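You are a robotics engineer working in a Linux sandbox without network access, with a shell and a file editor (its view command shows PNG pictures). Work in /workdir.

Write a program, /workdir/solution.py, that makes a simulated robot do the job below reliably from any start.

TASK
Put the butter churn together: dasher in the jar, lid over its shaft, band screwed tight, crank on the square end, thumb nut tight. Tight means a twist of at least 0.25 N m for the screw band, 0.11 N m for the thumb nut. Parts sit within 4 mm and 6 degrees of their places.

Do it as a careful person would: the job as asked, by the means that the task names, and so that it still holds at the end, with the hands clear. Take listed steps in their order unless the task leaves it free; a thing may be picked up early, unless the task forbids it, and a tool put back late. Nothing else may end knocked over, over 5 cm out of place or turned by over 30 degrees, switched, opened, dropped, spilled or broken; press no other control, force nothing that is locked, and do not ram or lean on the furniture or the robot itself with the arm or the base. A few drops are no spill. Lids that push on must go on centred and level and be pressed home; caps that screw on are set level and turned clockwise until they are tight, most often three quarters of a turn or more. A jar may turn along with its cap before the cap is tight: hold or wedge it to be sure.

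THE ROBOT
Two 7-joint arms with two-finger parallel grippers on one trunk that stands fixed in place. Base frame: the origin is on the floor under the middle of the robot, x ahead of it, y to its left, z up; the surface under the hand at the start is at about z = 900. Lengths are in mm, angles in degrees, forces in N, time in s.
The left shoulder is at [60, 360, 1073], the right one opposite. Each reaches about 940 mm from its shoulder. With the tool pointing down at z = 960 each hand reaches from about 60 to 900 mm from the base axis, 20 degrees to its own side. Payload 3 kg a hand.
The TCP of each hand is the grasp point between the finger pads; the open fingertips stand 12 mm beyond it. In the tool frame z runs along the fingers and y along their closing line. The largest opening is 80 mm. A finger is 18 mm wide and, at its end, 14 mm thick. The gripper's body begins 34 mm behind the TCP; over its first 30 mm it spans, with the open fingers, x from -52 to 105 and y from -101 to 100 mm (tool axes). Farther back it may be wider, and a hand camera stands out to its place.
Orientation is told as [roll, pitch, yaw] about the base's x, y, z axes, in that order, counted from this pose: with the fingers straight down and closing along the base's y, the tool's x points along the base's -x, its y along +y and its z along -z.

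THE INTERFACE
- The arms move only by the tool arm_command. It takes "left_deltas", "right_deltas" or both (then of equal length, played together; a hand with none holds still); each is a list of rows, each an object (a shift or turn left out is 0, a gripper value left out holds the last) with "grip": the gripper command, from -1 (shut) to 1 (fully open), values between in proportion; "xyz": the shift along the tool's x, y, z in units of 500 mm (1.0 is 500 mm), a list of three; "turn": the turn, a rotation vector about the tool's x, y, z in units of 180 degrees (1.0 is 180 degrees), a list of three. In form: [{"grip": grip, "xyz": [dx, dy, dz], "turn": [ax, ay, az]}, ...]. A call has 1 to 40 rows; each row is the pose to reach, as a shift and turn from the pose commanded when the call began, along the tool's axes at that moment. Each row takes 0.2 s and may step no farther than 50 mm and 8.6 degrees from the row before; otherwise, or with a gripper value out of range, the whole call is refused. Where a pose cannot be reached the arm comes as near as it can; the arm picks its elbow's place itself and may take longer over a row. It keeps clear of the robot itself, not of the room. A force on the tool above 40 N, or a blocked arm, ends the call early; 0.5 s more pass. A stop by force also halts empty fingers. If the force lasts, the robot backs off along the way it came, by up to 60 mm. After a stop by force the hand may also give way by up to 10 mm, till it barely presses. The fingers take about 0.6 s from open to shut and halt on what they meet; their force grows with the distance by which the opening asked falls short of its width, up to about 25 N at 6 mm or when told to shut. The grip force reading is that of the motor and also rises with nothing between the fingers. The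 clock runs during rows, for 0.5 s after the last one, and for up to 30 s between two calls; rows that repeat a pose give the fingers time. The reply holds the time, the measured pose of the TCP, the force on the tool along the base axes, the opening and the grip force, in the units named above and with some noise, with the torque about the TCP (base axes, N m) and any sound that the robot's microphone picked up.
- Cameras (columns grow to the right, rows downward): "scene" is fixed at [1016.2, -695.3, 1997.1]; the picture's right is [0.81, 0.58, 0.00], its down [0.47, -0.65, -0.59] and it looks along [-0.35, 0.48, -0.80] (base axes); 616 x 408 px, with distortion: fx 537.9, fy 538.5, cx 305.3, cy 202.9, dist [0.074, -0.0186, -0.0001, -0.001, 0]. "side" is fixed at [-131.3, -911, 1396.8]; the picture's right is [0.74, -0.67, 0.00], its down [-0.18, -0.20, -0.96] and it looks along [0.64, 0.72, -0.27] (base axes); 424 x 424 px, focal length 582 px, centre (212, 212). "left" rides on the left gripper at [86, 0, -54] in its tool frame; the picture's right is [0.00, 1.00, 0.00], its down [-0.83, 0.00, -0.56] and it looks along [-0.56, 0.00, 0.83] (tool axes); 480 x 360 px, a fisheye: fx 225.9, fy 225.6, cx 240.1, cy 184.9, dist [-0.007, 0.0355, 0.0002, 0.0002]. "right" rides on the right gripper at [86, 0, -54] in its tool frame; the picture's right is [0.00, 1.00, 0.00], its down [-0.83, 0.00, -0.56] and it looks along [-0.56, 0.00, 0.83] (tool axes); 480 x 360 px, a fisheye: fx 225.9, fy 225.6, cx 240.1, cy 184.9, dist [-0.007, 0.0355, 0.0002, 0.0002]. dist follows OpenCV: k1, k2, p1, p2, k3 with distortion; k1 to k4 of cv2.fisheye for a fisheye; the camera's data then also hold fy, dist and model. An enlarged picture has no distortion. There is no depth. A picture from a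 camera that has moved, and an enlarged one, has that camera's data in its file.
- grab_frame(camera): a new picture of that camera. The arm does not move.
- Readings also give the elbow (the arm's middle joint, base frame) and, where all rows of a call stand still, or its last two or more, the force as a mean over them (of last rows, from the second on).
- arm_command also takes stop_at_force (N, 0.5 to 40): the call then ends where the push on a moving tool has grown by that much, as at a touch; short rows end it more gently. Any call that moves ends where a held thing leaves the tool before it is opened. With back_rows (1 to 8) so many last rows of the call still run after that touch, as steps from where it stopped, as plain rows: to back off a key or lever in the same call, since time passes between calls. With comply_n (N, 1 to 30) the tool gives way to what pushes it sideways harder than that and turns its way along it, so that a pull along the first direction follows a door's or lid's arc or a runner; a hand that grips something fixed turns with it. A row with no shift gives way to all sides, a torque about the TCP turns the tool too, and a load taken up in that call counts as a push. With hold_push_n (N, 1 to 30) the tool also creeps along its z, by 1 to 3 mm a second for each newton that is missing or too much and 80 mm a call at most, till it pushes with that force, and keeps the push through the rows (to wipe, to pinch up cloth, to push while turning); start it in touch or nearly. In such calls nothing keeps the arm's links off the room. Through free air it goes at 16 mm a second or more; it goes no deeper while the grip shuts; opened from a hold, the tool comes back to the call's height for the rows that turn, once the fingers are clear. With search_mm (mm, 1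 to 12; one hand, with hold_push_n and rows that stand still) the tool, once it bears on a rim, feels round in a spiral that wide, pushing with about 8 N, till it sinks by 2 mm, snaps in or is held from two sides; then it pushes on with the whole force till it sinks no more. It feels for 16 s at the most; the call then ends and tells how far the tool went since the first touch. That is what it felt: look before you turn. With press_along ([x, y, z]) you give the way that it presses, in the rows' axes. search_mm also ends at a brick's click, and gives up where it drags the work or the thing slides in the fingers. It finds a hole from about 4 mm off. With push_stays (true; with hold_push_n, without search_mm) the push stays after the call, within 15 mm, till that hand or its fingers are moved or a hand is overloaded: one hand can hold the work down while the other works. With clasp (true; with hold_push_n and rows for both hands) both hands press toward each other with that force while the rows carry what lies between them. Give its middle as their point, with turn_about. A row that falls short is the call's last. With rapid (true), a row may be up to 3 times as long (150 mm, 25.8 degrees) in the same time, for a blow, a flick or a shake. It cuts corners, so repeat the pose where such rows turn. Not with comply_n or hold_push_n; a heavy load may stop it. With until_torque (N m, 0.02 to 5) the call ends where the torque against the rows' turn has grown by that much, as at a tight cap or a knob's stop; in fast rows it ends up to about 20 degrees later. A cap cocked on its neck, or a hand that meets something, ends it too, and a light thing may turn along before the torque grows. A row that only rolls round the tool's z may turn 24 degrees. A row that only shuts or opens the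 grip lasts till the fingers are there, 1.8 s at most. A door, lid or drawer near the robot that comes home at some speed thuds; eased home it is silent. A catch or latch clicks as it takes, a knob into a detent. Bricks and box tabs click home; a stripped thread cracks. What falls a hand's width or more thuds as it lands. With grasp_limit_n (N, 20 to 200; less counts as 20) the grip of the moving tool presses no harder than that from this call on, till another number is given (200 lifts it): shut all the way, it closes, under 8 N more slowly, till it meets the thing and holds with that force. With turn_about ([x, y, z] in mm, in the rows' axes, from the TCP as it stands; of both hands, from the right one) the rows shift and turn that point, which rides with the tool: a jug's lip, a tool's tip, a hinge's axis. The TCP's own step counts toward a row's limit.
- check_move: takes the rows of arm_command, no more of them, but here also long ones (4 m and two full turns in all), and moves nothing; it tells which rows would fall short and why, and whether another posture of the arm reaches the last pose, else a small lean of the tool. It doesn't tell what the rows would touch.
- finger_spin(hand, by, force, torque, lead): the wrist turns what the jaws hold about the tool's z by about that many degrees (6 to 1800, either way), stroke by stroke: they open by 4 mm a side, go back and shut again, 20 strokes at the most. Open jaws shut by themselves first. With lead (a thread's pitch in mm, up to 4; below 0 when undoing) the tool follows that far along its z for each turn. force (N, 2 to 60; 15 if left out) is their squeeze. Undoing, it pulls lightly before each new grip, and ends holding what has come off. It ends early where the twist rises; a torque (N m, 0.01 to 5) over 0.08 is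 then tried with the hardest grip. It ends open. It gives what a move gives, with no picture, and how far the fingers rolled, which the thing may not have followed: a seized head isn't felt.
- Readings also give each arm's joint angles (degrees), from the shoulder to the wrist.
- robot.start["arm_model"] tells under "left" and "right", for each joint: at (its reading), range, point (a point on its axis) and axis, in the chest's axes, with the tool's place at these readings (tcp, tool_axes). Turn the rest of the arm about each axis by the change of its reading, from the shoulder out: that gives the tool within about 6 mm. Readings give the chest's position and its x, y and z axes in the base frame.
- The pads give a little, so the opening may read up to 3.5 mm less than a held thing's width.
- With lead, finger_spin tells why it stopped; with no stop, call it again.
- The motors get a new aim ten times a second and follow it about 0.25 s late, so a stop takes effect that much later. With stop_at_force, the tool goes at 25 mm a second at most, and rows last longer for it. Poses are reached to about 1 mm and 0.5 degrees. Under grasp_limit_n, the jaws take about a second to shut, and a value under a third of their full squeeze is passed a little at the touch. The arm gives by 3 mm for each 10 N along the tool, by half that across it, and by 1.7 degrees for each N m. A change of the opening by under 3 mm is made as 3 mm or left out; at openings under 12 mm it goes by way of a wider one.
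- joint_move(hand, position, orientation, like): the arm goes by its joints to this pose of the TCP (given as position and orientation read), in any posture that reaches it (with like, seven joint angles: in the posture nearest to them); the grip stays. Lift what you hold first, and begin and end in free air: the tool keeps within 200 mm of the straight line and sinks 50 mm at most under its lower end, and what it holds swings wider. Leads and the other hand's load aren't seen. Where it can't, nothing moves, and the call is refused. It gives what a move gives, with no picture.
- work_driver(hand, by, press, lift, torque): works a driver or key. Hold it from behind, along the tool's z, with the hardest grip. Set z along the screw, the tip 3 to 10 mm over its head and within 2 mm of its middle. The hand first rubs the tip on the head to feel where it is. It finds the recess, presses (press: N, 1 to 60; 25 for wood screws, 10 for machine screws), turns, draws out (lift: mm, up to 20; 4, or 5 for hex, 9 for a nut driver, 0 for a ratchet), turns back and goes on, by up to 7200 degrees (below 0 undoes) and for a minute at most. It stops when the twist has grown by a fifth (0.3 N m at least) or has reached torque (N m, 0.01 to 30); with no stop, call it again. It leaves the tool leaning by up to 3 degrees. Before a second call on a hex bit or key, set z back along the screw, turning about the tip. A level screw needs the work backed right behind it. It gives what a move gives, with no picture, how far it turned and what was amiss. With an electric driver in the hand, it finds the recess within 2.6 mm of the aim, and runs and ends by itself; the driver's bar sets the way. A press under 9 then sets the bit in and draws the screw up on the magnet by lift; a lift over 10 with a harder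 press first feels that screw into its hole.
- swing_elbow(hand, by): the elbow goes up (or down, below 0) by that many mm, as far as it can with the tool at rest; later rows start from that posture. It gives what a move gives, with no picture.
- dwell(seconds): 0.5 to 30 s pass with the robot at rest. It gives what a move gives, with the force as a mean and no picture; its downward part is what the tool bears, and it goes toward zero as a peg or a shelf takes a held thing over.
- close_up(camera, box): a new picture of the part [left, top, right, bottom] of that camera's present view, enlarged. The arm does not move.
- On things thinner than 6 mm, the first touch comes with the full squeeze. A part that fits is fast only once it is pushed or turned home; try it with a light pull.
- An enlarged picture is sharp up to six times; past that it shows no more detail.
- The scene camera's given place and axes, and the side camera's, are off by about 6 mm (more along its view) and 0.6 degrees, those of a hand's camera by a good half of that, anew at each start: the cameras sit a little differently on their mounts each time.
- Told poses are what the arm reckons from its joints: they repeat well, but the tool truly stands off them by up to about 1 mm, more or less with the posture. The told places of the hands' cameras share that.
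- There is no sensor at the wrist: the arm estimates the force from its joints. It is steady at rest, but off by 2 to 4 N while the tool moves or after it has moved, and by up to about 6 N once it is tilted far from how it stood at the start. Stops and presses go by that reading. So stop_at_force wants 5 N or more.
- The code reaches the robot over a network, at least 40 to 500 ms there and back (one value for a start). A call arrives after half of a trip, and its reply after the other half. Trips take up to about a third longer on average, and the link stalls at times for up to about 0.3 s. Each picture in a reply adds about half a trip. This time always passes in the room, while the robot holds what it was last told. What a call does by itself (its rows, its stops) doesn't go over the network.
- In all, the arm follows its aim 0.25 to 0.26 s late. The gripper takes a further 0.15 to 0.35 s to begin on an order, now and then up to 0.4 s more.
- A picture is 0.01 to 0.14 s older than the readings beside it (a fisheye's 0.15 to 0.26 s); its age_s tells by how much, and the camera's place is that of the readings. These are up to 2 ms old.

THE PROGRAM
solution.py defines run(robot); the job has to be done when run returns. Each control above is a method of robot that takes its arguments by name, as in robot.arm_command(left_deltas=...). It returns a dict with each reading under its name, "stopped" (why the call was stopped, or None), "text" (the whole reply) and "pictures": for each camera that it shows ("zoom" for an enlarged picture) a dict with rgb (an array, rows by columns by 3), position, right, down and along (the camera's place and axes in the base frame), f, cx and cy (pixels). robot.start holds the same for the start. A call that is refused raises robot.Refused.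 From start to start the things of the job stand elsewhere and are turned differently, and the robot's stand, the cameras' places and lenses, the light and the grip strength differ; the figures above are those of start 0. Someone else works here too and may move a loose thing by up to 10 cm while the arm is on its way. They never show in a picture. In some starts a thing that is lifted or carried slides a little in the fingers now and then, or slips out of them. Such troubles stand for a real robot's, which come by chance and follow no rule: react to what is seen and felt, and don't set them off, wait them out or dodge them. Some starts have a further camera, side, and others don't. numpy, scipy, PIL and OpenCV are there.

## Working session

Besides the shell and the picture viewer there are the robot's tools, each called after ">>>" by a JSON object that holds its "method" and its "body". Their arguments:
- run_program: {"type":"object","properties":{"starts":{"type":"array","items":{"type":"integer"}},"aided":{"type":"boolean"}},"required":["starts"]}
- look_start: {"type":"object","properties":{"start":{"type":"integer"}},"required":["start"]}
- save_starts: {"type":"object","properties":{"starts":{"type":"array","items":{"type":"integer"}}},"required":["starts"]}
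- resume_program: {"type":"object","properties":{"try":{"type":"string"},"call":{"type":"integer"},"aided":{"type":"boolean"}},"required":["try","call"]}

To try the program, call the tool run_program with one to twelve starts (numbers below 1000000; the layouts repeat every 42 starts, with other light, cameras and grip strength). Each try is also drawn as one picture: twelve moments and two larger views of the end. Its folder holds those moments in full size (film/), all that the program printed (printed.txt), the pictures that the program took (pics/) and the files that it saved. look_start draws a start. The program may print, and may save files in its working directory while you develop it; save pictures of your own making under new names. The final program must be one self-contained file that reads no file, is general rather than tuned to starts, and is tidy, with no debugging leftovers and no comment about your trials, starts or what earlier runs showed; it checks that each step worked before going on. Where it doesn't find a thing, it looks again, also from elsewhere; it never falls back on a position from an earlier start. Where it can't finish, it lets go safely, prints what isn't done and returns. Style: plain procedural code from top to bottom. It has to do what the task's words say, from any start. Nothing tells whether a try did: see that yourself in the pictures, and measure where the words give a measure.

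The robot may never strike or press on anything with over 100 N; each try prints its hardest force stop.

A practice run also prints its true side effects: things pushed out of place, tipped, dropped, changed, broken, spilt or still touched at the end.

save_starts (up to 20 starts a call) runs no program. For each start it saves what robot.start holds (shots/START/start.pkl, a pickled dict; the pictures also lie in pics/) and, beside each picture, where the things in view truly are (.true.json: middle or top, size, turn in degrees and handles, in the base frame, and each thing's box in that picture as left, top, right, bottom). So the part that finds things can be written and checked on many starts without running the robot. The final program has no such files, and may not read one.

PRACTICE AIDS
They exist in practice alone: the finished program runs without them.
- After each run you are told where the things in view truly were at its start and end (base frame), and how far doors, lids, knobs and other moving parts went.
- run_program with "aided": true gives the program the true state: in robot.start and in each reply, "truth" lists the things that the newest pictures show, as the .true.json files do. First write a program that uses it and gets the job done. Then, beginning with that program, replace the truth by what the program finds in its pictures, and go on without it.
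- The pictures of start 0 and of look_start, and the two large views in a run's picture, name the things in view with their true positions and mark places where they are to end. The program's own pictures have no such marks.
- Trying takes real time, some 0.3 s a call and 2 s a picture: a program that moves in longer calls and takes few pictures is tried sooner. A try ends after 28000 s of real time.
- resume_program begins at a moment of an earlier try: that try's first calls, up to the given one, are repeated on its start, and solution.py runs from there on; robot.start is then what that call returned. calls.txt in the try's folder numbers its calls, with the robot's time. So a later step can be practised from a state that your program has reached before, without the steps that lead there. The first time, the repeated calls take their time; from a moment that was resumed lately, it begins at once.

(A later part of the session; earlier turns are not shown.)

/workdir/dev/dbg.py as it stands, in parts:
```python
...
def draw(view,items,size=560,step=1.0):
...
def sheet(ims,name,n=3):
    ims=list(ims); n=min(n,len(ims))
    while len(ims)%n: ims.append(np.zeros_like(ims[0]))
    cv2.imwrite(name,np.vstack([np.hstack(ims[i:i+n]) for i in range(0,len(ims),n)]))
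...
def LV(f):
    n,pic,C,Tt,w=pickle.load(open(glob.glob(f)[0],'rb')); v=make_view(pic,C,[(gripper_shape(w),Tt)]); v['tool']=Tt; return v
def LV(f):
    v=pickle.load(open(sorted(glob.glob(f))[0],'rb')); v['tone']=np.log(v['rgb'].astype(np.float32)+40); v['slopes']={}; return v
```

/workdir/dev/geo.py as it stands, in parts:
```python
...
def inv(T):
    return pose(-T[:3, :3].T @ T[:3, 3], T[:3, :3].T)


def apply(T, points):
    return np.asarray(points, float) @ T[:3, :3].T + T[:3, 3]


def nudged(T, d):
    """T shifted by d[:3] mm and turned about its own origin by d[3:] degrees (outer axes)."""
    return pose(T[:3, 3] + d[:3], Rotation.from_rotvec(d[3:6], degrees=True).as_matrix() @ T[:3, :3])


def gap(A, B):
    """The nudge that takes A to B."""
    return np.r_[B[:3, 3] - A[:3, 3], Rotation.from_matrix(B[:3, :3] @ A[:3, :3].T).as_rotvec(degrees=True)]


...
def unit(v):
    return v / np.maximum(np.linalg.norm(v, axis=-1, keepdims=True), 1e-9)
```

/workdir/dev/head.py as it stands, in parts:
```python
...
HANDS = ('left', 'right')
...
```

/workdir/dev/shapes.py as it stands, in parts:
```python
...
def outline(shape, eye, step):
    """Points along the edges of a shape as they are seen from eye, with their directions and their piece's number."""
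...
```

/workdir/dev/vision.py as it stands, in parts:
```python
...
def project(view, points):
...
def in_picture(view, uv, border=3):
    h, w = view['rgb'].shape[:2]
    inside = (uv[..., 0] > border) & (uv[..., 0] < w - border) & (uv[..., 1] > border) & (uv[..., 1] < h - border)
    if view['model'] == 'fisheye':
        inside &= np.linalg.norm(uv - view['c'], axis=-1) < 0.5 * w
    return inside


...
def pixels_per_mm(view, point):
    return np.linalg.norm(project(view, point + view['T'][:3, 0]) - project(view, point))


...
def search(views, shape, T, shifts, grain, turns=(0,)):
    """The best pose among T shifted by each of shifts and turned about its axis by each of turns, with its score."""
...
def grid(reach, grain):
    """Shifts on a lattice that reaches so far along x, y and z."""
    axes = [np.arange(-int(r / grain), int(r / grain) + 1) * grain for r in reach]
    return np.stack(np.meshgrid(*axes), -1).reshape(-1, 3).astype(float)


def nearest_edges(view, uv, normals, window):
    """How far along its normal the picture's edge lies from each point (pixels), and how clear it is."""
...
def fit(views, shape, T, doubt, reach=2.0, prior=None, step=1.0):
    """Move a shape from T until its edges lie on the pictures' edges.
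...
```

```bash
cd /workdir/dev; cat t8.py t9.py; echo; cat motion0.py; for f in e3 e7 e11 e13 e14; do echo "#### $f"; cat $f.py; done; ls ../runs ../runs/017_start0 ../shots
```

```text
exec(open('/workdir/dev/dbg.py').read())
ims=[]
for s in (0,5,17):
    F=sorted(glob.glob(f'/workdir/runs/017_start{s}/v*fingers*'))
    for f in (F[0],F[2],F[5]): ims.append(draw(LV(f),[],520))
sheet(ims,'/workdir/v/a.png',3)
exec(open('/workdir/dev/dbg.py').read())
F=sorted(glob.glob('/workdir/runs/017_start0/v*fingers*'))
v=LV(F[5]); w=v['width']; print(w)
C=inv(v['tool'])@v['T']
def bp(u,vv,x):
    uv=(np.array([u-1040,vv])+.5)*480/520-.5
    d=C[:3,:3]@np.r_[(uv-v['c'])/v['f'],1]; p=C[:3,3]; return p+d*(x-p[0])/d[0]
for n,(u,vv,x) in dict(tipin=(1325,115,9),tipout=(1412,115,9),b0=(1383,117,9),b1=(1386,201,9),o1=(1428,203,9),s=(1445,205,9),s2=(1520,335,10),in2=(1472,330,10),pb=(1328,262,-9),pb2=(1378,262,-9),r1=(1445,335,10),r2=(1417,410,10),r3=(1420,443,10),palm=(1300,445,18),
   Ltipin=(1255,115,9),Ltipout=(1168,115,9),Lb0=(1197,115,9),Lb1=(1183,200,9),Lo1=(1150,200,9)).items(): print(n,bp(u,vv,x))
im=draw(v,[],1100); cv2.imwrite('/workdir/v/a.png',im)


import pickle
from scipy.optimize import least_squares
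S = {'mount': {'left': np.eye(4), 'right': np.eye(4)}, 'n': 0}
def act(name, **args):
    reply = getattr(S['robot'], name)(**args)
    if 'left_position' in reply:
        S['read'] = reply
    return reply
def tool(hand):
    r = S['read']
    return pose(r[hand + '_position'], spin('xyz', r[hand + '_orientation']) @ DOWN)
def width(hand): return S['read'][hand + '_grip_width']
def aim(p, yaw=0.0, lean=0.0):
    return pose(p, spin('z', yaw) @ spin('y', -lean) @ DOWN)
def cmd(hand):
    if hand not in S.setdefault('cmd', {}): S['cmd'][hand] = (tool(hand), 1)
    return S['cmd'][hand][0]
def send(hand, poses, opening=None, **options):
    base = cmd(hand); rows = []; last = np.zeros(3)
    for T in poses:
        d = gap(np.eye(4), inv(base) @ T)
        rows.append({'xyz': list(d[:3] / 500), 'turn': list(d[3:] / 180)})
        if opening is not None: rows[-1]['grip'] = opening / 40 - 1
    reply = act('arm_command', **{hand + '_deltas': rows}, **options)
    e = gap(poses[-1], tool(hand)); n = S['cmd'][hand][1]
    if reply['stopped'] or np.linalg.norm(e[:3]) > 2.5 or np.linalg.norm(e[3:]) > 1.3 or 'hold_push_n' in options:
        S['cmd'][hand] = (tool(hand), 1)
    else:
        S['cmd'][hand] = (nudged(poses[-1], e / (n + 1)), min(n + 1, 6))
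    return reply
def go(hand, target, opening=None, step=45.0, turn_step=8.3, rest=0, **options):
    while True:
        base = cmd(hand); d = gap(base, target)
        n = max(1, int(np.ceil(max(np.linalg.norm(d[:3]) / step, np.linalg.norm(d[3:]) / turn_step))))
        poses = [nudged(base, d * i / n) for i in range(1, min(n, 36) + 1)]
        reply = send(hand, poses + poses[-1:] * rest, opening, **options)
        if n <= 36 or reply['stopped']:
            return reply
def settle(hand, target):
    go(hand, target); print('   settle', gap(target, tool(hand)).round(2))
def about(T, p, degrees, dz=0):
    return pose(np.array(p) + [0, 0, dz], spin('z', degrees)) @ pose(-np.array(p)) @ T
def grip(hand, opening, **o):
    return act('arm_command', **{hand + '_deltas': [{'grip': opening / 40 - 1}]}, **o)
CAM = pose([86, 0, -54], np.array([[0, 1, 0], [-0.827, 0, -0.562], [-0.562, 0, 0.827]]).T)
def look(hand, centre, radius, name=None):
    lens = make_view(S['start']['pictures'][hand]); lens['T'] = tool(hand) @ CAM @ S['mount'][hand]
    uv = project(lens, np.array(centre, float)); half = max(40, radius * pixels_per_mm(lens, np.array(centre, float)))
    box = np.clip(np.r_[uv - half, uv + half], 0, [480, 360, 480, 360]).round().astype(int).tolist()
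    pic = act('close_up', camera=hand, box=box)['pictures']['zoom']
    v = make_view(pic, S['mount'][hand], [(gripper_shape(width(hand)), tool(hand))])
    S['n'] += 1
    pickle.dump((name, pic, S['mount'][hand], tool(hand), width(hand)), open('v%03d_%s.pkl' % (S['n'], name), 'wb'))
    return v
MID = {'jar': (0, 0, 135), 'dasher': (0, 0, 170), 'lid': (0, 0, 14), 'band': (0, 0, 8), 'crank': (25, 0, 15), 'nut': (0, 0, 7)}
RAD = {'jar': 55, 'dasher': 40, 'lid': 42, 'band': 45, 'crank': 48, 'nut': 22}
def locate(hand, name, T, reach=8, turns=(0,), doubt=(5, 5, 0.5, 0, 0, 5), shape=None):
    shape = shape or SHAPES[name]
    v = look(hand, apply(T, MID[name]), RAD[name], name)
    T1, s = search([v], shape, T, grid([reach, reach, 0], 1), 1, turns)
    T1, su = fit([v], shape, T1, np.array(doubt, float), prior=T1)
    print('locate', name, T1[:3, 3].round(2), 'yaw %.1f tilt %.1f score %.2f sup %.2f' % (yaw_of(T1), tilt_of(T1), s, su))
    return T1, v
def in_hand(hand, name, G):
    T = tool(hand) @ G
    v = look(hand, apply(T, MID[name]), RAD[name], 'h_' + name)
    T1, s = search([v], SHAPES[name], T, grid([3, 2, 3], 1), 1)
    T1, su = fit([v], SHAPES[name], T1, np.array([3, 3, 3, 3, 3, 3.0]), prior=T)
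    print('in hand', name, gap(T, T1).round(2), 'score %.2f sup %.2f' % (s, su), 'width', width(hand))
    return inv(tool(hand)) @ T1
def calibrate(hand, name, T):
    seen = []
    p = T[:3, 3]
    for yaw, dx, dy, z, lean in [(0, 0, 0, 1120, 0), (70, 0, 0, 1120, 0), (70, 0, 0, 1200, 0), (-70, 0, 0, 1120, 0), (0, 60, 0, 1120, 0), (0, -90, 0, 1140, 35)]:
        go(hand, aim([p[0] + dx, p[1] + dy, z], yaw, lean), rest=1)
        T1, v = locate(hand, name, T, 12, doubt=(10, 10, 10, 1, 1, 0))
        seen.append((v['told'], apply(inv(v['T']), apply(T1, [0, 0, 10]))))
    def res(x):
        C = nudged(np.eye(4), x[:6]); o = []
        for told, q in seen:
            e = apply(inv(told @ C), x[6:9]) - q; u = unit(q); o.append(np.r_[e - u * (e @ u), 0.3 * (e @ u)])
        return np.r_[np.concatenate(o), x[:3] / 30, x[3:6] / 3]
    s = least_squares(res, np.r_[np.zeros(6), p + [0, 0, 10]])
    print('calib', hand, s.x.round(2), abs(s.fun).max().round(2))
    S['mount'][hand] = nudged(np.eye(4), s.x[:6])
    return pose(s.x[6:9] - [0, 0, 10])
def say(tag, hand):
    r = S['read']
    print(tag, 't', r['time_s'], r[hand + '_position'], r[hand + '_orientation'], 'F', r[hand + '_force'], 'M', r[hand + '_moment'], 'w', width(hand), r[hand + '_grip_force'], 'stopped:', r['stopped'])
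def extra(r):
    print('   TEXT', [l for l in r['text'].split('\n') if not l.startswith(('left_', 'right_', 'chest', 'time_s', 'left joints', 'right joints', 'truth'))])
def truth(r=None):
    r = r or act('grab_frame', camera='scene')
    return {t['name'].split()[-1]: t for t in r['truth'] if t['name'] != 'lid'}
def tell():
    T = truth()
    print('TRUTH', [(k, T[k]['centre'], T[k]['yaw'], T[k]['tilt']) for k in SHAPES if k in T])
def true_pose(t, name):
    T = pose([t['centre'][0], t['centre'][1], t['foot_top_z'][0]], spin('z', t['yaw']))
    return T @ pose([-27.5, 0, 0]) if name == 'crank' else T
np.set_printoptions(suppress=True, linewidth=170)
#### e3
def run(robot):
    S['robot'] = robot; S['read'] = S['start'] = robot.start
    P = {k: true_pose(t, k) for k, t in truth(robot.start).items() if k in SHAPES}
    h = 'right'
    P['band'] = calibrate(h, 'band', P['band'])
    go(h, aim([450, -300, 1200]))
    h = 'left'
    P['lid'] = calibrate(h, 'lid', P['lid'])
    z0 = P['lid'][2, 3]
    pickle.dump(S['mount'], open('mount.pkl', 'wb'))
    r = act('check_move', left_deltas=[{'xyz': [-0.5, 0, 0]}, {'xyz': [-1, 0, 0]}, {'turn': [0, 0, 0.9]}]); print(r)
    J = P['jar']; J[2, 3] = z0
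    go(h, aim(J[:3, 3] + [40, 0, 230]), rest=1)
    J, v = locate(h, 'jar', J)
    go(h, aim(J[:3, 3] + [0, 40, 230], 90), rest=1)
    J2, v = locate(h, 'jar', J)
    J[:2, 3] = (J[:2, 3] + J2[:2, 3]) / 2
    D = P['dasher']; D[2, 3] = z0
    go(h, aim(D[:3, 3] + [0, 0, 235]), rest=1)
    D, v = locate(h, 'dasher', D)
    g = aim(D[:3, 3] + [0, 0, 168])
    go(h, raised(g, 20), 40); settle(h, g)
    grip(h, 0); say('gripped', h)
    G = inv(tool(h)) @ D
    go(h, raised(g, 170), step=25, rest=1)
    G = in_hand(h, 'dasher', G)
    look(h, apply(tool(h) @ G, [0, 0, 60]), 60, 'h_blades')
    goal = pose(J[:3, 3], D[:3, :3]) @ inv(G)
    go(h, raised(goal, 160), step=20); settle(h, raised(goal, 160))
    for dz in (140, 120, 100, 80, 60, 30):
        go(h, raised(goal, dz), step=5, stop_at_force=6); say('down', h); print('    err', gap(raised(goal, dz), tool(h)).round(2))
    go(h, raised(goal, -3), step=2, stop_at_force=5); say('floor', h)
    print('dasher foot', (tool(h) @ G)[:3, 3] - J[:3, 3])
    D = tool(h) @ G
    grip(h, 30); go(h, raised(tool(h), 60), rest=1); tell()
    D, v = locate(h, 'dasher', D, doubt=(3, 3, 1, 0, 0, 5), shape=SHAPES['dasher'][:4])
    go(h, aim(D[:3, 3] + [0, 0, 228], 80), rest=1)
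    D2, v2 = locate(h, 'dasher', D, doubt=(3, 3, 1, 0, 0, 5), shape=SHAPES['dasher'][:4])
    D, su = fit([v, v2], SHAPES['dasher'][:4], D, np.array([3, 3, 3, 0, 0, 5.])); print('both', D[:3, 3], su)
    L = P['lid']
    go(h, aim(L[:3, 3] + [0, 0, 240], 0)); go(h, aim(L[:3, 3] + [0, 0, 240], -90))
    go(h, aim(L[:3, 3] + [0, 0, 80], -90), 50, rest=1)
    L, v = locate(h, 'lid', L)
    g = aim(L[:3, 3] + [0, 0, 24], -90)
    settle(h, g); grip(h, 0); say('gripped', h)
    G = inv(tool(h)) @ L
    go(h, raised(g, 215), step=25)
    go(h, aim(L[:3, 3] + [0, 0, 240], 0), rest=1)
    G = in_hand(h, 'lid', G)
    Rl = spin('z', yaw_of(tool(h) @ G))
    goal = pose(D[:3, 3], Rl) @ inv(G)
    go(h, raised(goal, 205), step=20); settle(h, raised(goal, 201))
    look(h, apply(D, [0, 0, 197]), 45, 'lid_over')
    for dz in (190, 180, 170, 160, 150):
        go(h, raised(goal, dz), step=2, stop_at_force=6); say('down', h); print('    err', gap(raised(goal, dz), tool(h)).round(2))
    goal = pose(J[:3, 3], Rl) @ inv(G)
    go(h, raised(goal, 153))
    go(h, raised(goal, 140), step=1, stop_at_force=6); say('seat', h)
    print('lid foot', (tool(h) @ G)[:3, 3] - J[:3, 3]); L = tool(h) @ G
    grip(h, 50); go(h, raised(tool(h), 70), rest=1); tell()
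    L, v = locate(h, 'lid', L, doubt=(3, 3, 3, 3, 3, 0))
    go(h, aim([480, 300, 1200]))
    pickle.dump((P, J, D, L), open('state.pkl', 'wb'))
#### e7
def run(robot):
    resume(robot, 20)
    STATE['mounts'] = pickle.load(open('/workdir/runs/005_start20/mount.pkl', 'rb'))
    P, J, D, L = pickle.load(open('/workdir/runs/005_start20/state.pkl', 'rb'))
    h = 'right'; B = P['band']
    print(reading(h, 'joint angles'))
    g = aim(B[:3, 3] + [0, 0, 14.5], 150, -42) @ pose([0, 0, -3])
    move(h, [aim([520, -232, 1150], 100), aim([520, -232, 1150], 150, -42), raised(g, 50)], rest=1)
    print(reading(h, 'joint angles'))
    B, v = locate(h, 'band', B, doubt=(3, 3, 3, 0, 0, 0))
    g = aim(B[:3, 3] + [0, 0, 14.5], 150, -42) @ pose([0, 0, -3])
    move(h, g, step=10); jaws(h, 0); say('gripped', h)
    G = inv(tool(h)) @ B
    goal = pose([537, 13, 900], spin('z', yaw_of(B) + 25)) @ inv(G)
    move(h, [raised(g, 230), raised(goal, 215)], step=30, rest=1)
    v = look(h, apply(tool(h) @ G, MID['band']), 48, 'both')
    G = in_hand(h, 'band', G, v)
    v['blockers'].append((SHAPES['band'][:0], tool(h) @ G))
    L, v = locate(h, 'lid', pose([537, 13, 1044.5]), doubt=(3, 3, 3, 1, 1, 0))
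    c = L[:3, 3]
    goal = pose([c[0], c[1], 900], spin('z', yaw_of(B) + 25)) @ inv(G)
    move(h, raised(goal, 160), step=15, rest=1)
    v = look(h, apply(tool(h) @ G, MID['band']), 48, 'both')
    G = in_hand(h, 'band', G, v)
    L, v = locate(h, 'lid', L, doubt=(3, 3, 3, 1, 1, 0), v=v, shape=SHAPES['lid'][1:])
    c = L[:3, 3]
    goal = pose([c[0], c[1], 900], spin('z', yaw_of(B) + 25)) @ inv(G)
    move(h, raised(goal, 156)); say('over', h)
    move(h, raised(goal, 130), step=1.5, stop_at_force=6); say('seat', h)
    print('band foot', (tool(h) @ G)[:3, 3] - c)
    tell(); look(h, c, 50, 'band_on')
    for k in range(7):
        T0 = commanded(h); down = (T0[:3, :3].T @ [0, 0, -1]).tolist()
        send(h, [T0] * 4, hold_push_n=12, press_along=down); say('push', h)
        T = commanded(h)
        ok = send(h, [turned(T, c, -5 * i) for i in range(1, 19)], hold_push_n=12, press_along=down, until_torque=0.4); say('turn', h)
        print('band foot', (tool(h) @ G)[:3, 3] - c, reading(h, 'joint angles')); tell(['jar', 'dasher', 'lid', 'band'])
        act('dwell', seconds=0.5); say('dwell', h)
        jaws(h, 80); say('open', h)
        act('dwell', seconds=0.5); say('dwell', h)
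        if not ok: break
        T = commanded(h); back = stance_of(h, T0)[3] - stance_of(h, T)[3]
        move(h, [turned(T, c, back * i / 6) for i in range(1, 7)]); jaws(h, 0); say('grip', h)
    tell()
    pickle.dump((c, G), open('state.pkl', 'wb'))
#### e11
def run(robot):
    resume(robot, 20)
    STATE['mounts'] = pickle.load(open('/workdir/runs/005_start20/mount.pkl', 'rb'))
    P, J, D, L = pickle.load(open('/workdir/runs/005_start20/state.pkl', 'rb'))
    z0 = P['band'][2, 3]; print('z0', z0, P['lid'][2, 3])
    h = 'right'; c = np.array([537, 13, 0]); act('grab_frame', camera='scene')
    g = aim([c[0], c[1], 1038 + 14], 160, -42) @ pose([0, 0, -3])
    move(h, raised(tool(h), 10)); move(h, g); move(h, g); jaws(h, 0); say('grip', h)
    T = raised(g, -13); STATE['aims'][h] = (g, 6)
    send(h, [raised(g, -6), T, T]); say('push', h)
    for a in range(4, 17, 4):
        STATE['aims'][h] = (turned(T, c, -a + 4), 6)
        send(h, [turned(T, c, -a)] * 2); say('turn %d' % a, h); tl(['jar', 'band']) 
    jaws(h, 80); say('open', h); tl(['jar', 'band'])
    move(h, raised(tool(h), 90))
    C = P['crank']; C[2, 3] = z0
    move(h, [aim([580, -250, 1170], 20), aim(C[:3, 3] + [0, 0, 70], 20)], 50, rest=1)
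    C, v = locate(h, 'crank', C, doubt=(5, 5, 0.01, 0, 0, 5))
    g = aim(C[:3, 3] + [0, 0, 13.5], yaw_of(C))
    move(h, raised(g, 25), rest=1)
    C, v = locate(h, 'crank', C, doubt=(5, 5, 0.01, 0, 0, 5))
    g = aim(C[:3, 3] + [0, 0, 13.5], yaw_of(C))
    move(h, g, step=10); jaws(h, 0); say('gripped', h)
    G = inv(tool(h)) @ C
    move(h, raised(g, 260), step=30, rest=1)
    G1 = in_hand(h, 'crank', G)
    D = pose([537, 13, z0 + 6.7], spin('z', 63))
    move(h, aim([537, 13, z0 + 204 + 13.5 + 22], 60), rest=1)
    shape = SHAPES['dasher'][:4]
    D, v = locate(h, 'dasher', D, 4, turns=range(-45, 45, 6), doubt=(3, 3, 0.01, 0, 0, 10), shape=shape, v=look(h, apply(D, [0, 0, 185]), 25, 'tip'))
    tl(['dasher', 'crank'])
    goal = pose(apply(D, [0, 0, 172.9]), D[:3, :3]) @ inv(G)
    move(h, raised(goal, 29), rest=1)
    v = look(h, apply(D, [0, 0, 195]), 30, 'tip')
    D, v = locate(h, 'dasher', D, 2, doubt=(3, 3, 0.01, 0, 0, 10), shape=shape, v=v)
    goal = pose(apply(D, [0, 0, 172.9]), D[:3, :3]) @ inv(G)
    move(h, raised(goal, 27))
    move(h, raised(goal, -3), step=2, stop_at_force=6, rest=1); say('seat', h); print('left', gap(goal, tool(h)))
    tl(['dasher', 'crank']); look(h, apply(D, [0, 0, 185]), 30, 'crank_on')
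    pickle.dump((D, G, goal, z0), open('state.pkl', 'wb'))
#### e13
def run(robot):
    resume(robot, 20)
    h = 'right'; c = np.array([538, 16, 0]); act('grab_frame', camera='scene')
    move(h, raised(tool(h), 60), 52)
    g = aim([c[0], c[1], 1054.3], 150, -45) @ pose([8, 0, -11])
    move(h, [raised(g, 90), raised(g, 8)], rest=1)
    move(h, raised(g, -6), step=1.5, stop_at_force=5); say('touch', h); print(gap(g, tool(h)))
    look(h, c + [0, 0, 1054], 50, 'press')
    g = raised(g, gap(g, tool(h))[2]); move(h, raised(g, 2)); move(h, raised(g, 2)); say('free', h)
    for dz in (5, 9, 12):
        send(h, [raised(g, -dz)] * 2); STATE['aims'][h] = (raised(g, -dz), 6); say('push %d' % dz, h)
    g = raised(g, -12)
    for a in range(4, 29, 4):
        STATE['aims'][h] = (turned(g, c, -a + 4), 6)
        send(h, [turned(g, c, -a)] * 2); say('turn %d' % a, h); tl(['jar', 'band']) 
    STATE['aims'][h] = (turned(g, c, -a), 6)
    send(h, [turned(raised(g, 20), c, -a)] * 2); say('up', h); tl(['jar', 'band'])
#### e14
def rel():
    T = truth(STATE['read']); return (T['band']['yaw'] - T['jar']['yaw'] + 180) % 360 - 180
def run(robot):
    resume(robot, 20)
    h = 'right'; c = np.array([538, 16, 0.]); act('grab_frame', camera='scene')
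    move(h, raised(tool(h), 60), 80)
    for k, push in enumerate((14, 18, 22, 26)):
        c[:2] = truth(STATE['read'])['jar']['centre'][:2]
        g = aim([c[0], c[1], 1038 + 18], 160, -42) @ pose([0, 0, -3])
        if k == 0: move(h, raised(g, 90))
        move(h, raised(g, 10)); move(h, g); jaws(h, 0); say('grip', h)
        down = (g[:3, :3].T @ [0, 0, -1]).tolist()
        send(h, [g] * 4 + [turned(g, c, -2.5 * i) for i in range(1, 17)], hold_push_n=push, press_along=down); say('turn', h); tl(['jar', 'band'])
        m = reading(h, 'moment'); f = reading(h, 'force')
        jaws(h, 80); print('twist', m - reading(h, 'moment'), f - reading(h, 'force'), rel())
        move(h, raised(tool(h), 12))
../runs:
003_start0
004_start20
005_start20
006_start20
007_start20
008_start2
009_start20
010_start20
011_start20
012_start20
013_start20
014_start20
015_start20
016_start20
017_start0
017_start17
017_start2
017_start28
017_start5
017_start8

../runs/017_start0:
calls.txt
film
film.png
pics
printed.txt
solution.py
truth.pkl
v001_survey.pkl
v002_survey.pkl
v003_scene.pkl
v004_survey.pkl
v005_survey.pkl
v006_survey.pkl
v007_survey.pkl
v008_fingers.pkl
v009_fingers.pkl
v010_fingers.pkl
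v011_fingers.pkl
v012_fingers.pkl
v013_fingers.pkl
v014_survey.pkl
v015_survey.pkl
v016_survey.pkl
v017_survey.pkl

../shots:
0
1
10
11
12
13
14
15
16
17
18
19
2
20
21
22
23
24
25
26
27
28
29
3
4
5
6
7
8
9
```

View /workdir/v/a.png

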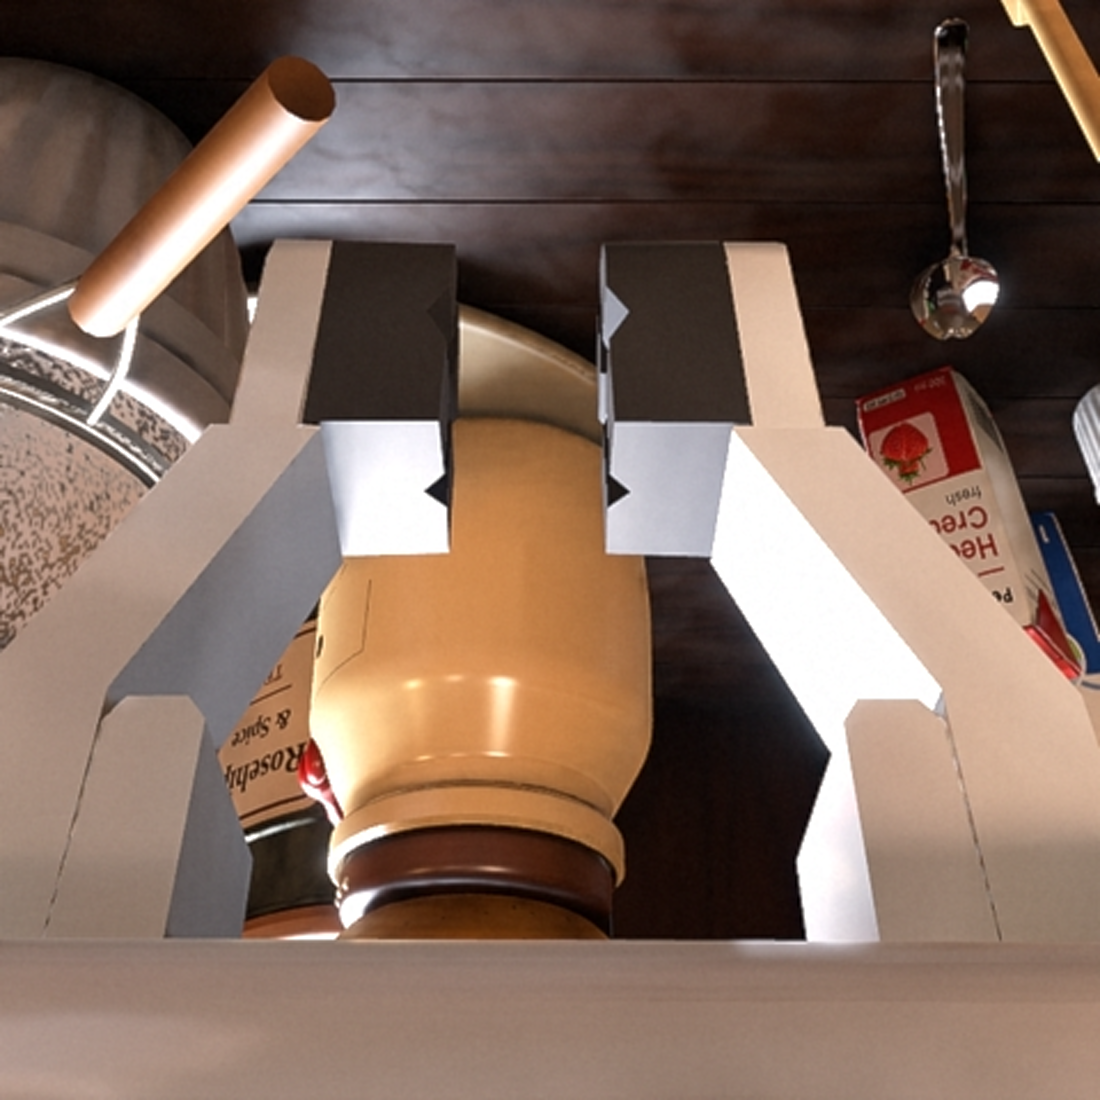

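```bash
cd /workdir/dev; cat > t10.py <<'EOF'
exec(open('/workdir/dev/dbg.py').read())
import time
def fingers(w, zt=12, a=14.3, b=9.5, zp=-6, c=8.0, d=16.3, zs=-6.7, e=21.5, g=15.7, zr=-23, xf=9, xb=-9, px=18, pz=-35, xw=9, r1=12, r2=15):
    L=[]
    for s in (1,-1):
        P=lambda x,t,z:(x,s*(w/2+t),z)
        L+=[('line',[P(xf,1,zt),P(xf,8.5,zt)]),
            ('line',[P(xf,b,10.5),P(xf,b,-5)]),
            ('line',[P(xf,a,9),P(xf,a,-5)]),
            ('line',[P(xf,1.5,zp),P(xf,7,zp)]),
            ('line',[P(xb,1,zp),P(xb,7,zp)]),
            ('line',[P(xw,d+(e-d)*.1,-8),P(xw,e,-23)]),
            ('line',[P(xw,c+(g-c)*.1,-8),P(xw,g,-22)]),
            ('line',[P(xf-1,c,zp),P(xb+1,c,zp)]) ]
    L+=[('line',[(px,-45,pz),(px,45,pz)])]
    return L
if __name__=='__main__':
  ims=[]
  for s in (0,5):
    F=sorted(glob.glob(f'/workdir/runs/017_start{s}/v*fingers*'))
    for f in (F[0],F[2],F[5]):
        v=LV(f); v['blockers']=[]; sh=fingers(v['width']); T=v['tool']
        T1,sc=search([v],sh,T,grid([7,7,7],1),1)
        T2,su=fit([v],sh,T1,np.array([4,4,4,.5,.5,.5]),prior=T)
        print(s,v['hand'],v['width'],gap(T,T1)[:3],gap(T,T2),sc,su)
        ims.append(draw(v,[(sh,T2)],560))
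  sheet(ims,'/workdir/v/a.png',3)
EOF
time python3 t10.py
```

```text
0 left 79.9 [0. 1. 1.] [ 1.87  1.29  0.26  0.14  0.47 -0.04] 0.6917949345698463 0.7397186
0 left 40.0 [0. 1. 1.] [ 2.15  1.35  0.29  0.15  0.35 -0.01] 0.6353461568885089 0.6203812
0 right 11.9 [-3. -1.  1.] [-0.73 -1.27  0.18  0.18  0.67 -0.01] 0.6116813621048632 0.57659847
5 left 79.9 [-2.  2.  2.] [-1.58  2.19  1.5  -0.09  0.28  0.  ] 0.6819725909310062 0.7427419
5 left 40.0 [-3.  2.  2.] [-1.54  2.27  1.49 -0.07  0.43 -0.01] 0.6080822667922879 0.64241356
5 right 11.8 [-1.  2.  2.] [-0.79  2.43  1.69 -0.13  0.54  0.  ] 0.6063694991608115 0.53035456
real	0m1.046s
user	0m0.997s
sys	0m0.159s
```

View /workdir/v/a.png

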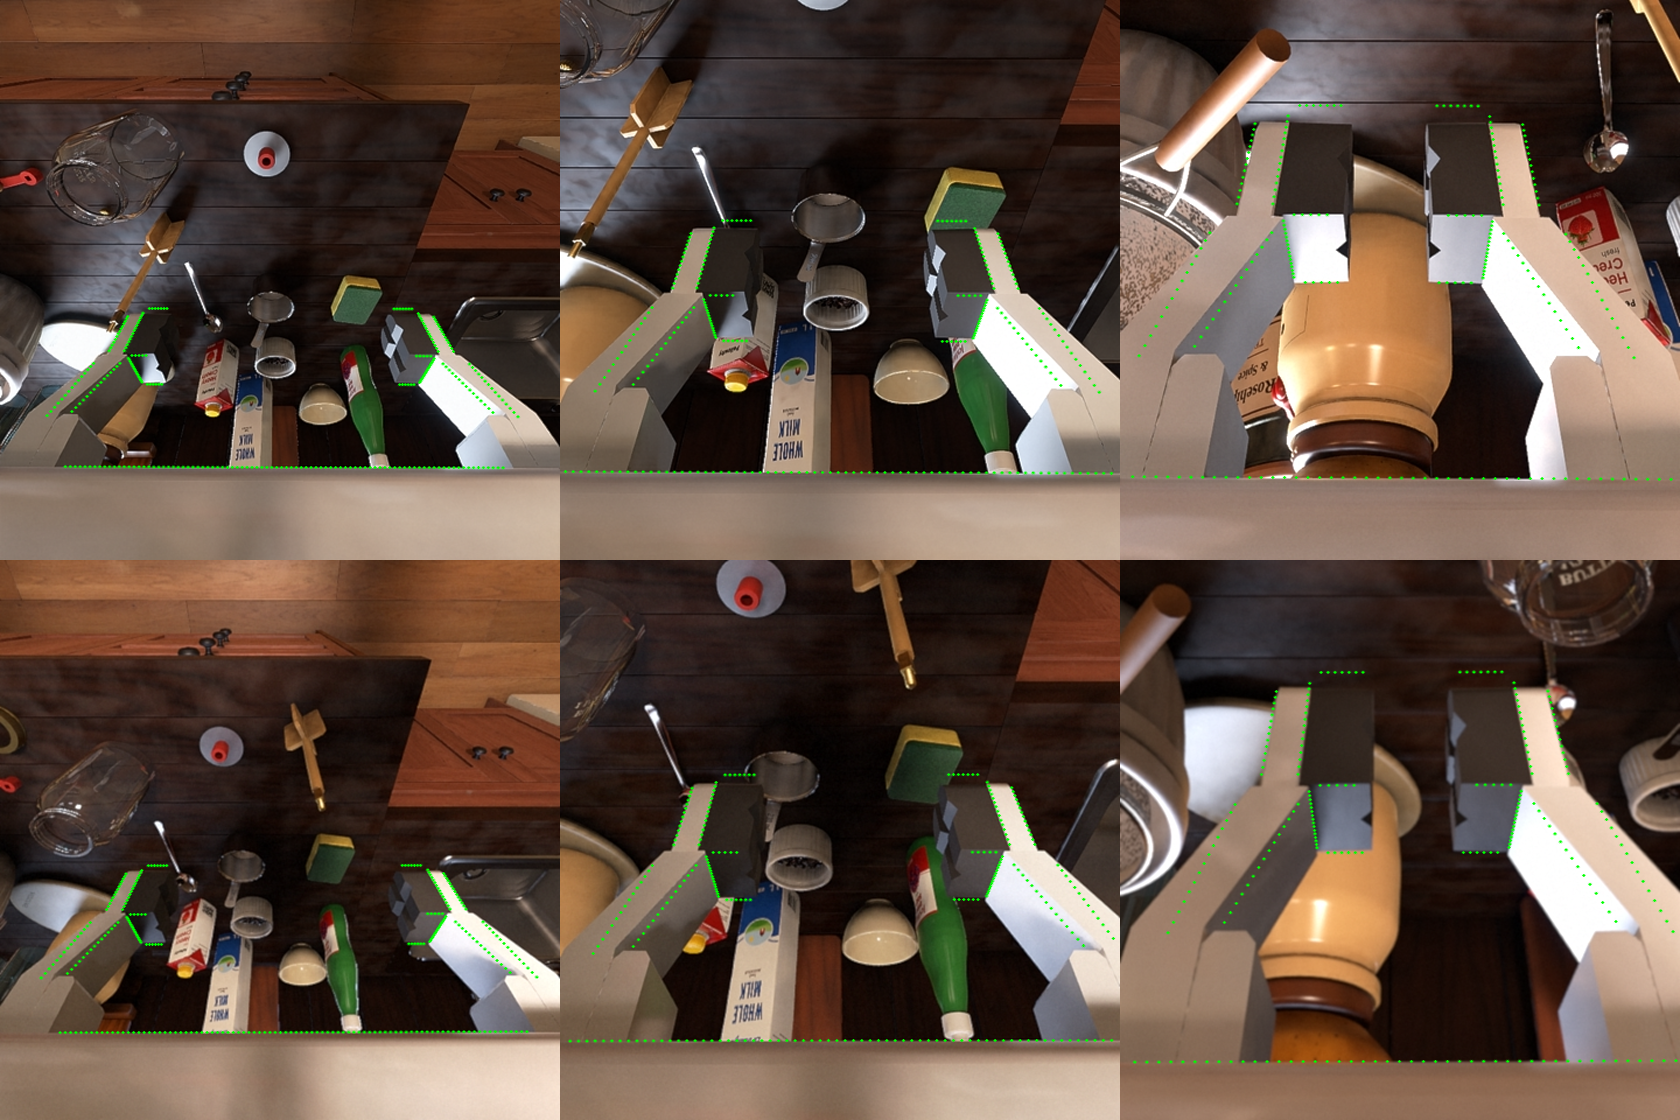

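```bash
cd /workdir/dev; cat ../runs/013_start20/printed.txt | cut -c1-220 | tail -22; cat > t11.py <<'EOF'
exec(open('/workdir/dev/dbg.py').read())
import time
def fingers(w, zt=8, a=14.3, b=9.5, zp=-6, c=8.0, d=16.3, zs=-6.4, e=25.5, g=18.7, xf=9, xb=-9, px=18, pz=-35, c2=8.0, g2=18.7, zr=-22):
    L=[]
    for s in (1,-1):
        P=lambda x,t,z:(x,s*(w/2+t),z)
        L+=[('line',[P(xf,1,zt),P(xf,12.5,zt)]),
            ('line',[P(xf,b,7),P(xf,b,-5)]),
            ('line',[P(xf,a,6),P(xf,a,-5)]),
            ('line',[P(xf,1.5,zp),P(xf,7,zp)]),
            ('line',[P(xb,1,zp),P(xb,7,zp)]),
            ('line',[P(xf,d+(e-d)*.1,-8),P(xf,e,-23)]),
            ('line',[P(xf,c+(g-c)*.1,-8),P(xf,g,-22)]),
            ('line',[P(xb,c2+(g2-c2)*.1,-8),P(xb,c2+(g2-c2)*.6,-16)]),
            ('line',[P(xf-1,c,zp),P(xb+1,c,zp)]) ]
    L+=[('line',[(px,-45,pz),(px,45,pz)])]
    return L
import inspect
dims={k:p.default for k,p in inspect.signature(fingers).parameters.items() if k not in('w','zs','zr')}
sets=[]
for s in (0,2,5,8,17,28):
    V=[LV(f) for f in sorted(glob.glob(f'/workdir/runs/017_start{s}/v*fingers*'))]
    for h in HANDS:
        vs=[v for v in V if v['hand']==h]
        for v in vs:
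            v['blockers']=[]; v['T']=inv(v['tool'])@v['told']
        v=vs[0]; sh=fingers(v['width'])
        T1,sc=search([v],sh,np.eye(4),grid([7,7,7],1),1)
        T2,su=fit([v],sh,T1,np.array([4,4,4,.5,.5,.5]),prior=np.eye(4))
        sets.append([vs,T2,(s,h)])
names=list(dims); x=np.array([dims[k] for k in names],float); x0=x.copy(); n=len(x)
sig=np.array([dict(xf=.01,xb=1.,px=1).get(k,3.0) for k in names])
for win in (3,3,2,2,1.5,1,.8,.6,.5,.4,.3,.3,.3,.3):
    H=np.zeros((n+6*len(sets),)*2); b=np.zeros(len(H)); res={}
    for si,(views,T,_) in enumerate(sets):
        for v in views:
            fn=lambda y:fingers(v['width'],**dict(zip(names,y)))
            eye=np.zeros(3); P,W,K=outline(fn(x),eye,0.6)
            uv=project(v,apply(T,P)); al=project(v,apply(T,P+.1*W))-uv
            keep=in_picture(v,uv); N=unit(al)@[[0,-1],[1,0]]
            sc=pixels_per_mm(v,np.zeros(3)); span=max(win*sc,2.5)
            o,c=nearest_edges(v,uv[keep],N[keep],span)
            for k in np.unique(K[keep]):
                m=(K[keep]==k)&(c>.3)
                if m.sum()>2: res.setdefault(int(k),[]).append(np.median(o[m])/sc)
            J=np.zeros((keep.sum(),len(H)))
            for j in range(n):
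                for e in (1e-4,-1e-4):
                    y=x.copy(); y[j]+=e; P2=outline(fn(y),eye,0.6)[0]
                    if len(P2)==len(P): J[:,j]=((project(v,apply(T,P2))-uv)*N).sum(1)[keep]/e; break
            for j,e in enumerate(np.eye(6)):
                J[:,n+6*si+j]=((project(v,apply(nudged(T,.01*e),P))-uv)*N).sum(1)[keep]*100
            J/=span; m=o/span; w=c/(1+(m/.4)**2)*.3
            H+=J.T@(w[:,None]*J); b+=J.T@(w*m)
        S=np.diag(1/np.array([2,2,2,.25,.25,.25])**2); i=slice(n+6*si,n+6*si+6); H[i,i]+=S; b[i]+=S@gap(T,np.eye(4))
    H[:n,:n]+=np.diag(1/sig**2); b[:n]+=(x0-x)/sig**2
    d=np.linalg.solve(H,b); x+=d[:n]
    for si,s in enumerate(sets): s[1]=nudged(s[1],d[n+6*si:n+6*si+6])
out=dict(zip(names,np.round(x,2).tolist())); print(out)
for k in res: print(k,len(res[k]),np.mean(res[k]).round(2),np.std(res[k]).round(2))
ims=[]
for vs,T,tag in sets:
    C=vs[0]['T']; M=inv(C)@inv(T)@C
    print(tag,gap(np.eye(4),T),'mount',gap(np.eye(4),M))
    for v in vs:
        T2,su=fit([v],fingers(v['width'],**out),T,np.array([4,4,4,.4,.4,.4]),prior=np.eye(4),reach=1.0,step=.6); print('      ',v['width'],gap(T,T2),su)
for vs,T,tag in sets[:4:2]:
    for v in vs: ims.append(draw(v,[(fingers(v['width'],**out),T)],560))
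sheet(ims,'/workdir/v/a.png',3)
pickle.dump((out,[(t,T) for _,T,t in sets]),open('fing.pkl','wb'))
EOF
time python3 t11.py
```

```text
turn 4 t 288.3 [534.9, 14.4, 1052.8] [156.2 -42.5  -0.6] F [-1.0, 0.1, 21.2] M [-0.07, 0.14, 0.17] w 67.9 42.8 
   truth jar[537, 14, 975]y-27t0 band[537, 14, 1046]y-130t0
turn 8 t 289.4 [534.8, 16.0, 1052.0] [152.  -42.5  -0.6] F [0.4, 1.5, 18.1] M [0.08, -0.01, 0.16] w 67.9 43.1 
   truth jar[536, 15, 975]y-30t0 band[536, 15, 1046]y-133t0
turn 12 t 290.4 [534.9, 16.6, 1051.7] [147.9 -42.4  -1. ] F [0.0, 3.0, 19.0] M [0.01, -0.05, 0.27] w 67.9 42.7 
   truth jar[537, 16, 975]y-33t0 band[537, 16, 1046]y-136t0
turn 16 t 291.4 [535.7, 16.7, 1051.4] [143.3 -42.3  -1.3] F [3.3, 4.6, 19.9] M [0.0, 0.04, 0.18] w 67.9 42.8 
   truth jar[538, 16, 975]y-37t0 band[538, 16, 1046]y-140t0
open t 293.1 [535.7, 16.7, 1051.3] [143.4 -42.4  -1.3] F [0.5, 1.8, 1.5] M [0.08, 0.15, -0.05] w 79.8 0.0 
   truth jar[538, 16, 975]y-37t0 band[538, 16, 1046]y-140t0
locate crank [ 580.25 -322.47  898.2 ] yaw 19.2 tilt 0.0 score 0.82 sup 0.44
locate crank [ 580.64 -322.52  898.2 ] yaw 19.4 tilt 0.0 score 0.74 sup 0.54
gripped t 303.6 [580.8, -321.9, 912.9] [19.3 -0.1  0. ] F [0.3, 2.0, 0.3] M [-0.2, -0.06, 0.19] w 22.4 0.2 stopped in row 1 (right hand): the force on the tool passed its limit at 40 N (the readings are from after the
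   TEXT ['stops so far: 1, the hardest at 40 N']
in hand crank [-1.79 -1.23 -3.17  0.77  0.83 -0.64] score 0.23 sup 0.41
locate dasher [537.76  16.68 904.9 ] yaw 49.9 tilt 0.0 score 0.44 sup 0.51
   truth dasher[537, 16, 1006]y50t0 crank[606, -313, 921]y19t0
locate dasher [538.34  16.85 904.9 ] yaw 46.8 tilt 0.0 score 0.48 sup 0.59
seat t 315.6 [538.8, 18.2, 1089.5] [46.6 -0.3  0.1] F [-0.4, 0.5, 0.5] M [0.03, -0.01, 0.17] w 22.4 0.1 
   TEXT ['stops so far: 1, the hardest at 40 N']
left [ 0.6   0.72 -3.   -0.08  0.21 -0.07]
   truth dasher[537, 16, 1006]y50t0 crank[606, -313, 921]y19t0
{'zt': 9.35, 'a': 14.31, 'b': 9.26, 'zp': -5.73, 'c': 8.12, 'd': 15.78, 'e': 26.51, 'g': 17.93, 'xf': 9.0, 'xb': -8.91, 'px': 16.95, 'pz': -35.14, 'c2': 7.95, 'g2': 16.56}
0 36 0.0 0.17
1 36 -0.11 0.16
2 36 0.01 0.14
3 36 -0.02 0.07
4 36 0.03 0.1
5 36 0.1 0.18
6 30 0.08 0.1
7 36 -0.18 0.2
8 36 -0.03 0.09
9 36 0.04 0.17
10 36 0.01 0.11
11 36 0.07 0.12
12 35 -0.05 0.14
13 36 -0.01 0.09
14 36 -0.06 0.2
15 36 -0.02 0.12
16 36 -0.07 0.12
17 36 -0.06 0.12
18 36 0.04 0.09
(0, 'left') [-1.63  1.4  -0.2  -0.1  -0.02  0.14] mount [-1.52 -1.42 -0.76  0.02 -0.01 -0.17]
       79.9 [ 0.08 -0.13 -0.08 -0.04 -0.24 -0.12] 0.94533163
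       40.0 [-0.06 -0.02  0.03 -0.   -0.   -0.01] 0.9396583
       11.9 [-0.06  0.02  0.05  0.02  0.12 -0.04] 0.9228362
(0, 'right') [-0.27 -1.24  0.1  -0.11 -0.14  0.06] mount [ 1.25  0.05 -0.34  0.14 -0.06 -0.12]
       79.9 [ 0.1  -0.14 -0.02 -0.03 -0.16 -0.05] 0.9366024
       40.0 [-0.05  0.06 -0.01  0.   -0.08 -0.04] 0.90072715
       11.9 [-0.03 -0.01  0.01 -0.03  0.04 -0.02] 0.90456283
(2, 'left') [ 0.11 -0.13 -0.04  0.05  0.09 -0.03] mount [ 0.13 -0.09  0.16 -0.09  0.02  0.05]
       80.0 [ 0.1   0.01 -0.02  0.   -0.15 -0.08] 0.88259435
       40.0 [ 0.01  0.01 -0.03  0.02 -0.09  0.02] 0.895009
       12.0 [-0.1  -0.01  0.13  0.02  0.28  0.02] 0.9151385
(2, 'right') [-3.41  0.12 -0.17  0.02 -0.04  0.1 ] mount [-0.3  -2.84 -1.81  0.04  0.07 -0.07]
       80.0 [ 0.15 -0.18 -0.05 -0.06 -0.19 -0.16] 0.91145396
       40.0 [-0.02 -0.02 -0.01  0.02 -0.06 -0.01] 0.9021557
       12.0 [-0.17  0.03  0.1   0.02  0.16 -0.03] 0.8658407
(5, 'left') [ 1.84  2.31 -1.48  0.12 -0.19  0.15] mount [-2.63  1.    2.13  0.19  0.18 -0.06]
       79.9 [ 0.08 -0.07 -0.03 -0.   -0.23  0.  ] 0.9068969
       40.0 [-0.08 -0.02  0.04  0.    0.03  0.01] 0.8727435
       11.8 [ 0.05  0.03 -0.09  0.02 -0.08 -0.12] 0.8576372
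(5, 'right') [ 0.14  2.5  -1.43  0.13 -0.04  0.  ] mount [-2.62 -0.63  1.24  0.04  0.11  0.07]
       79.9 [ 0.04 -0.06 -0.09 -0.01 -0.19 -0.09] 0.8189509
       40.0 [-0.1  -0.01  0.1   0.01  0.1  -0.06] 0.85901546
       11.8 [ 0.06 -0.01 -0.04  0.07 -0.06  0.15] 0.8495392
(8, 'left') [ 4.93  0.4  -4.14 -0.24 -0.02  0.14] mount [-0.39  1.78  6.19  0.02 -0.12 -0.25]
       80.0 [ 0.1  -0.04 -0.07 -0.02 -0.25 -0.01] 0.8859619
       40.0 [ 0.01  0.04 -0.05 -0.02 -0.12 -0.06] 0.8571395
       12.0 [-0.08 -0.02  0.08  0.04  0.18  0.1 ] 0.8836168
(8, 'right') [ 1.   -0.8  -0.23  0.17 -0.02  0.07] mount [0.54 0.72 0.74 0.02 0.18 0.04]
       80.0 [ 0.31 -0.12 -0.03 -0.06 -0.06 -0.21] 0.7966635
       40.0 [ 0.07 -0.02  0.    0.02 -0.04 -0.1 ] 0.8369242
       12.0 [-0.2   0.01  0.07  0.02  0.07  0.1 ] 0.7916837
(17, 'left') [ 2.56  0.96  0.44  0.22  0.15 -0.01] mount [-1.15  2.12  1.18 -0.15  0.17  0.14]
       80.1 [ 0.03 -0.14  0.   -0.01 -0.13 -0.13] 0.9415863
       40.0 [ 0.11  0.    0.    0.04  0.02 -0.02] 0.93379587
       12.1 [-0.2   0.01  0.15  0.07  0.29  0.07] 0.91403407
(17, 'right') [-0.63 -1.12  2.65  0.17  0.02  0.06] mount [ 0.86  0.95 -2.53 -0.02  0.18  0.05]
       80.1 [ 0.1  -0.2  -0.02 -0.04 -0.13 -0.14] 0.90740216
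       40.0 [ 0.04 -0.08  0.01  0.02  0.01 -0.07] 0.8921876
       12.1 [-0.2   0.07  0.12  0.02  0.17  0.02] 0.85215575
(28, 'left') [-0.72  2.83  3.05  0.17  0.11  0.09] mount [-3.13  0.95 -2.85 -0.11  0.19  0.02]
       79.9 [-0.18 -0.23 -0.05 -0.06 -0.15 -0.15] 0.94420093
       40.0 [-0.1  -0.01  0.12  0.01  0.09 -0.01] 0.92900807
       11.8 [ 0.08  0.02 -0.    0.02  0.06 -0.05] 0.9211505
(28, 'right') [ 2.19  0.43  0.96  0.03 -0.06 -0.09] mount [-0.32  2.44  0.4   0.06 -0.03  0.09]
       79.9 [ 0.07  0.04  0.07 -0.01 -0.14 -0.12] 0.85834074
       40.0 [-0.08 -0.04  0.04  0.03  0.02 -0.05] 0.8779883
       11.8 [ 0.1  -0.   -0.08  0.03 -0.01  0.09] 0.8540547
real	0m8.644s
user	0m14.152s
sys	0m0.204s
```

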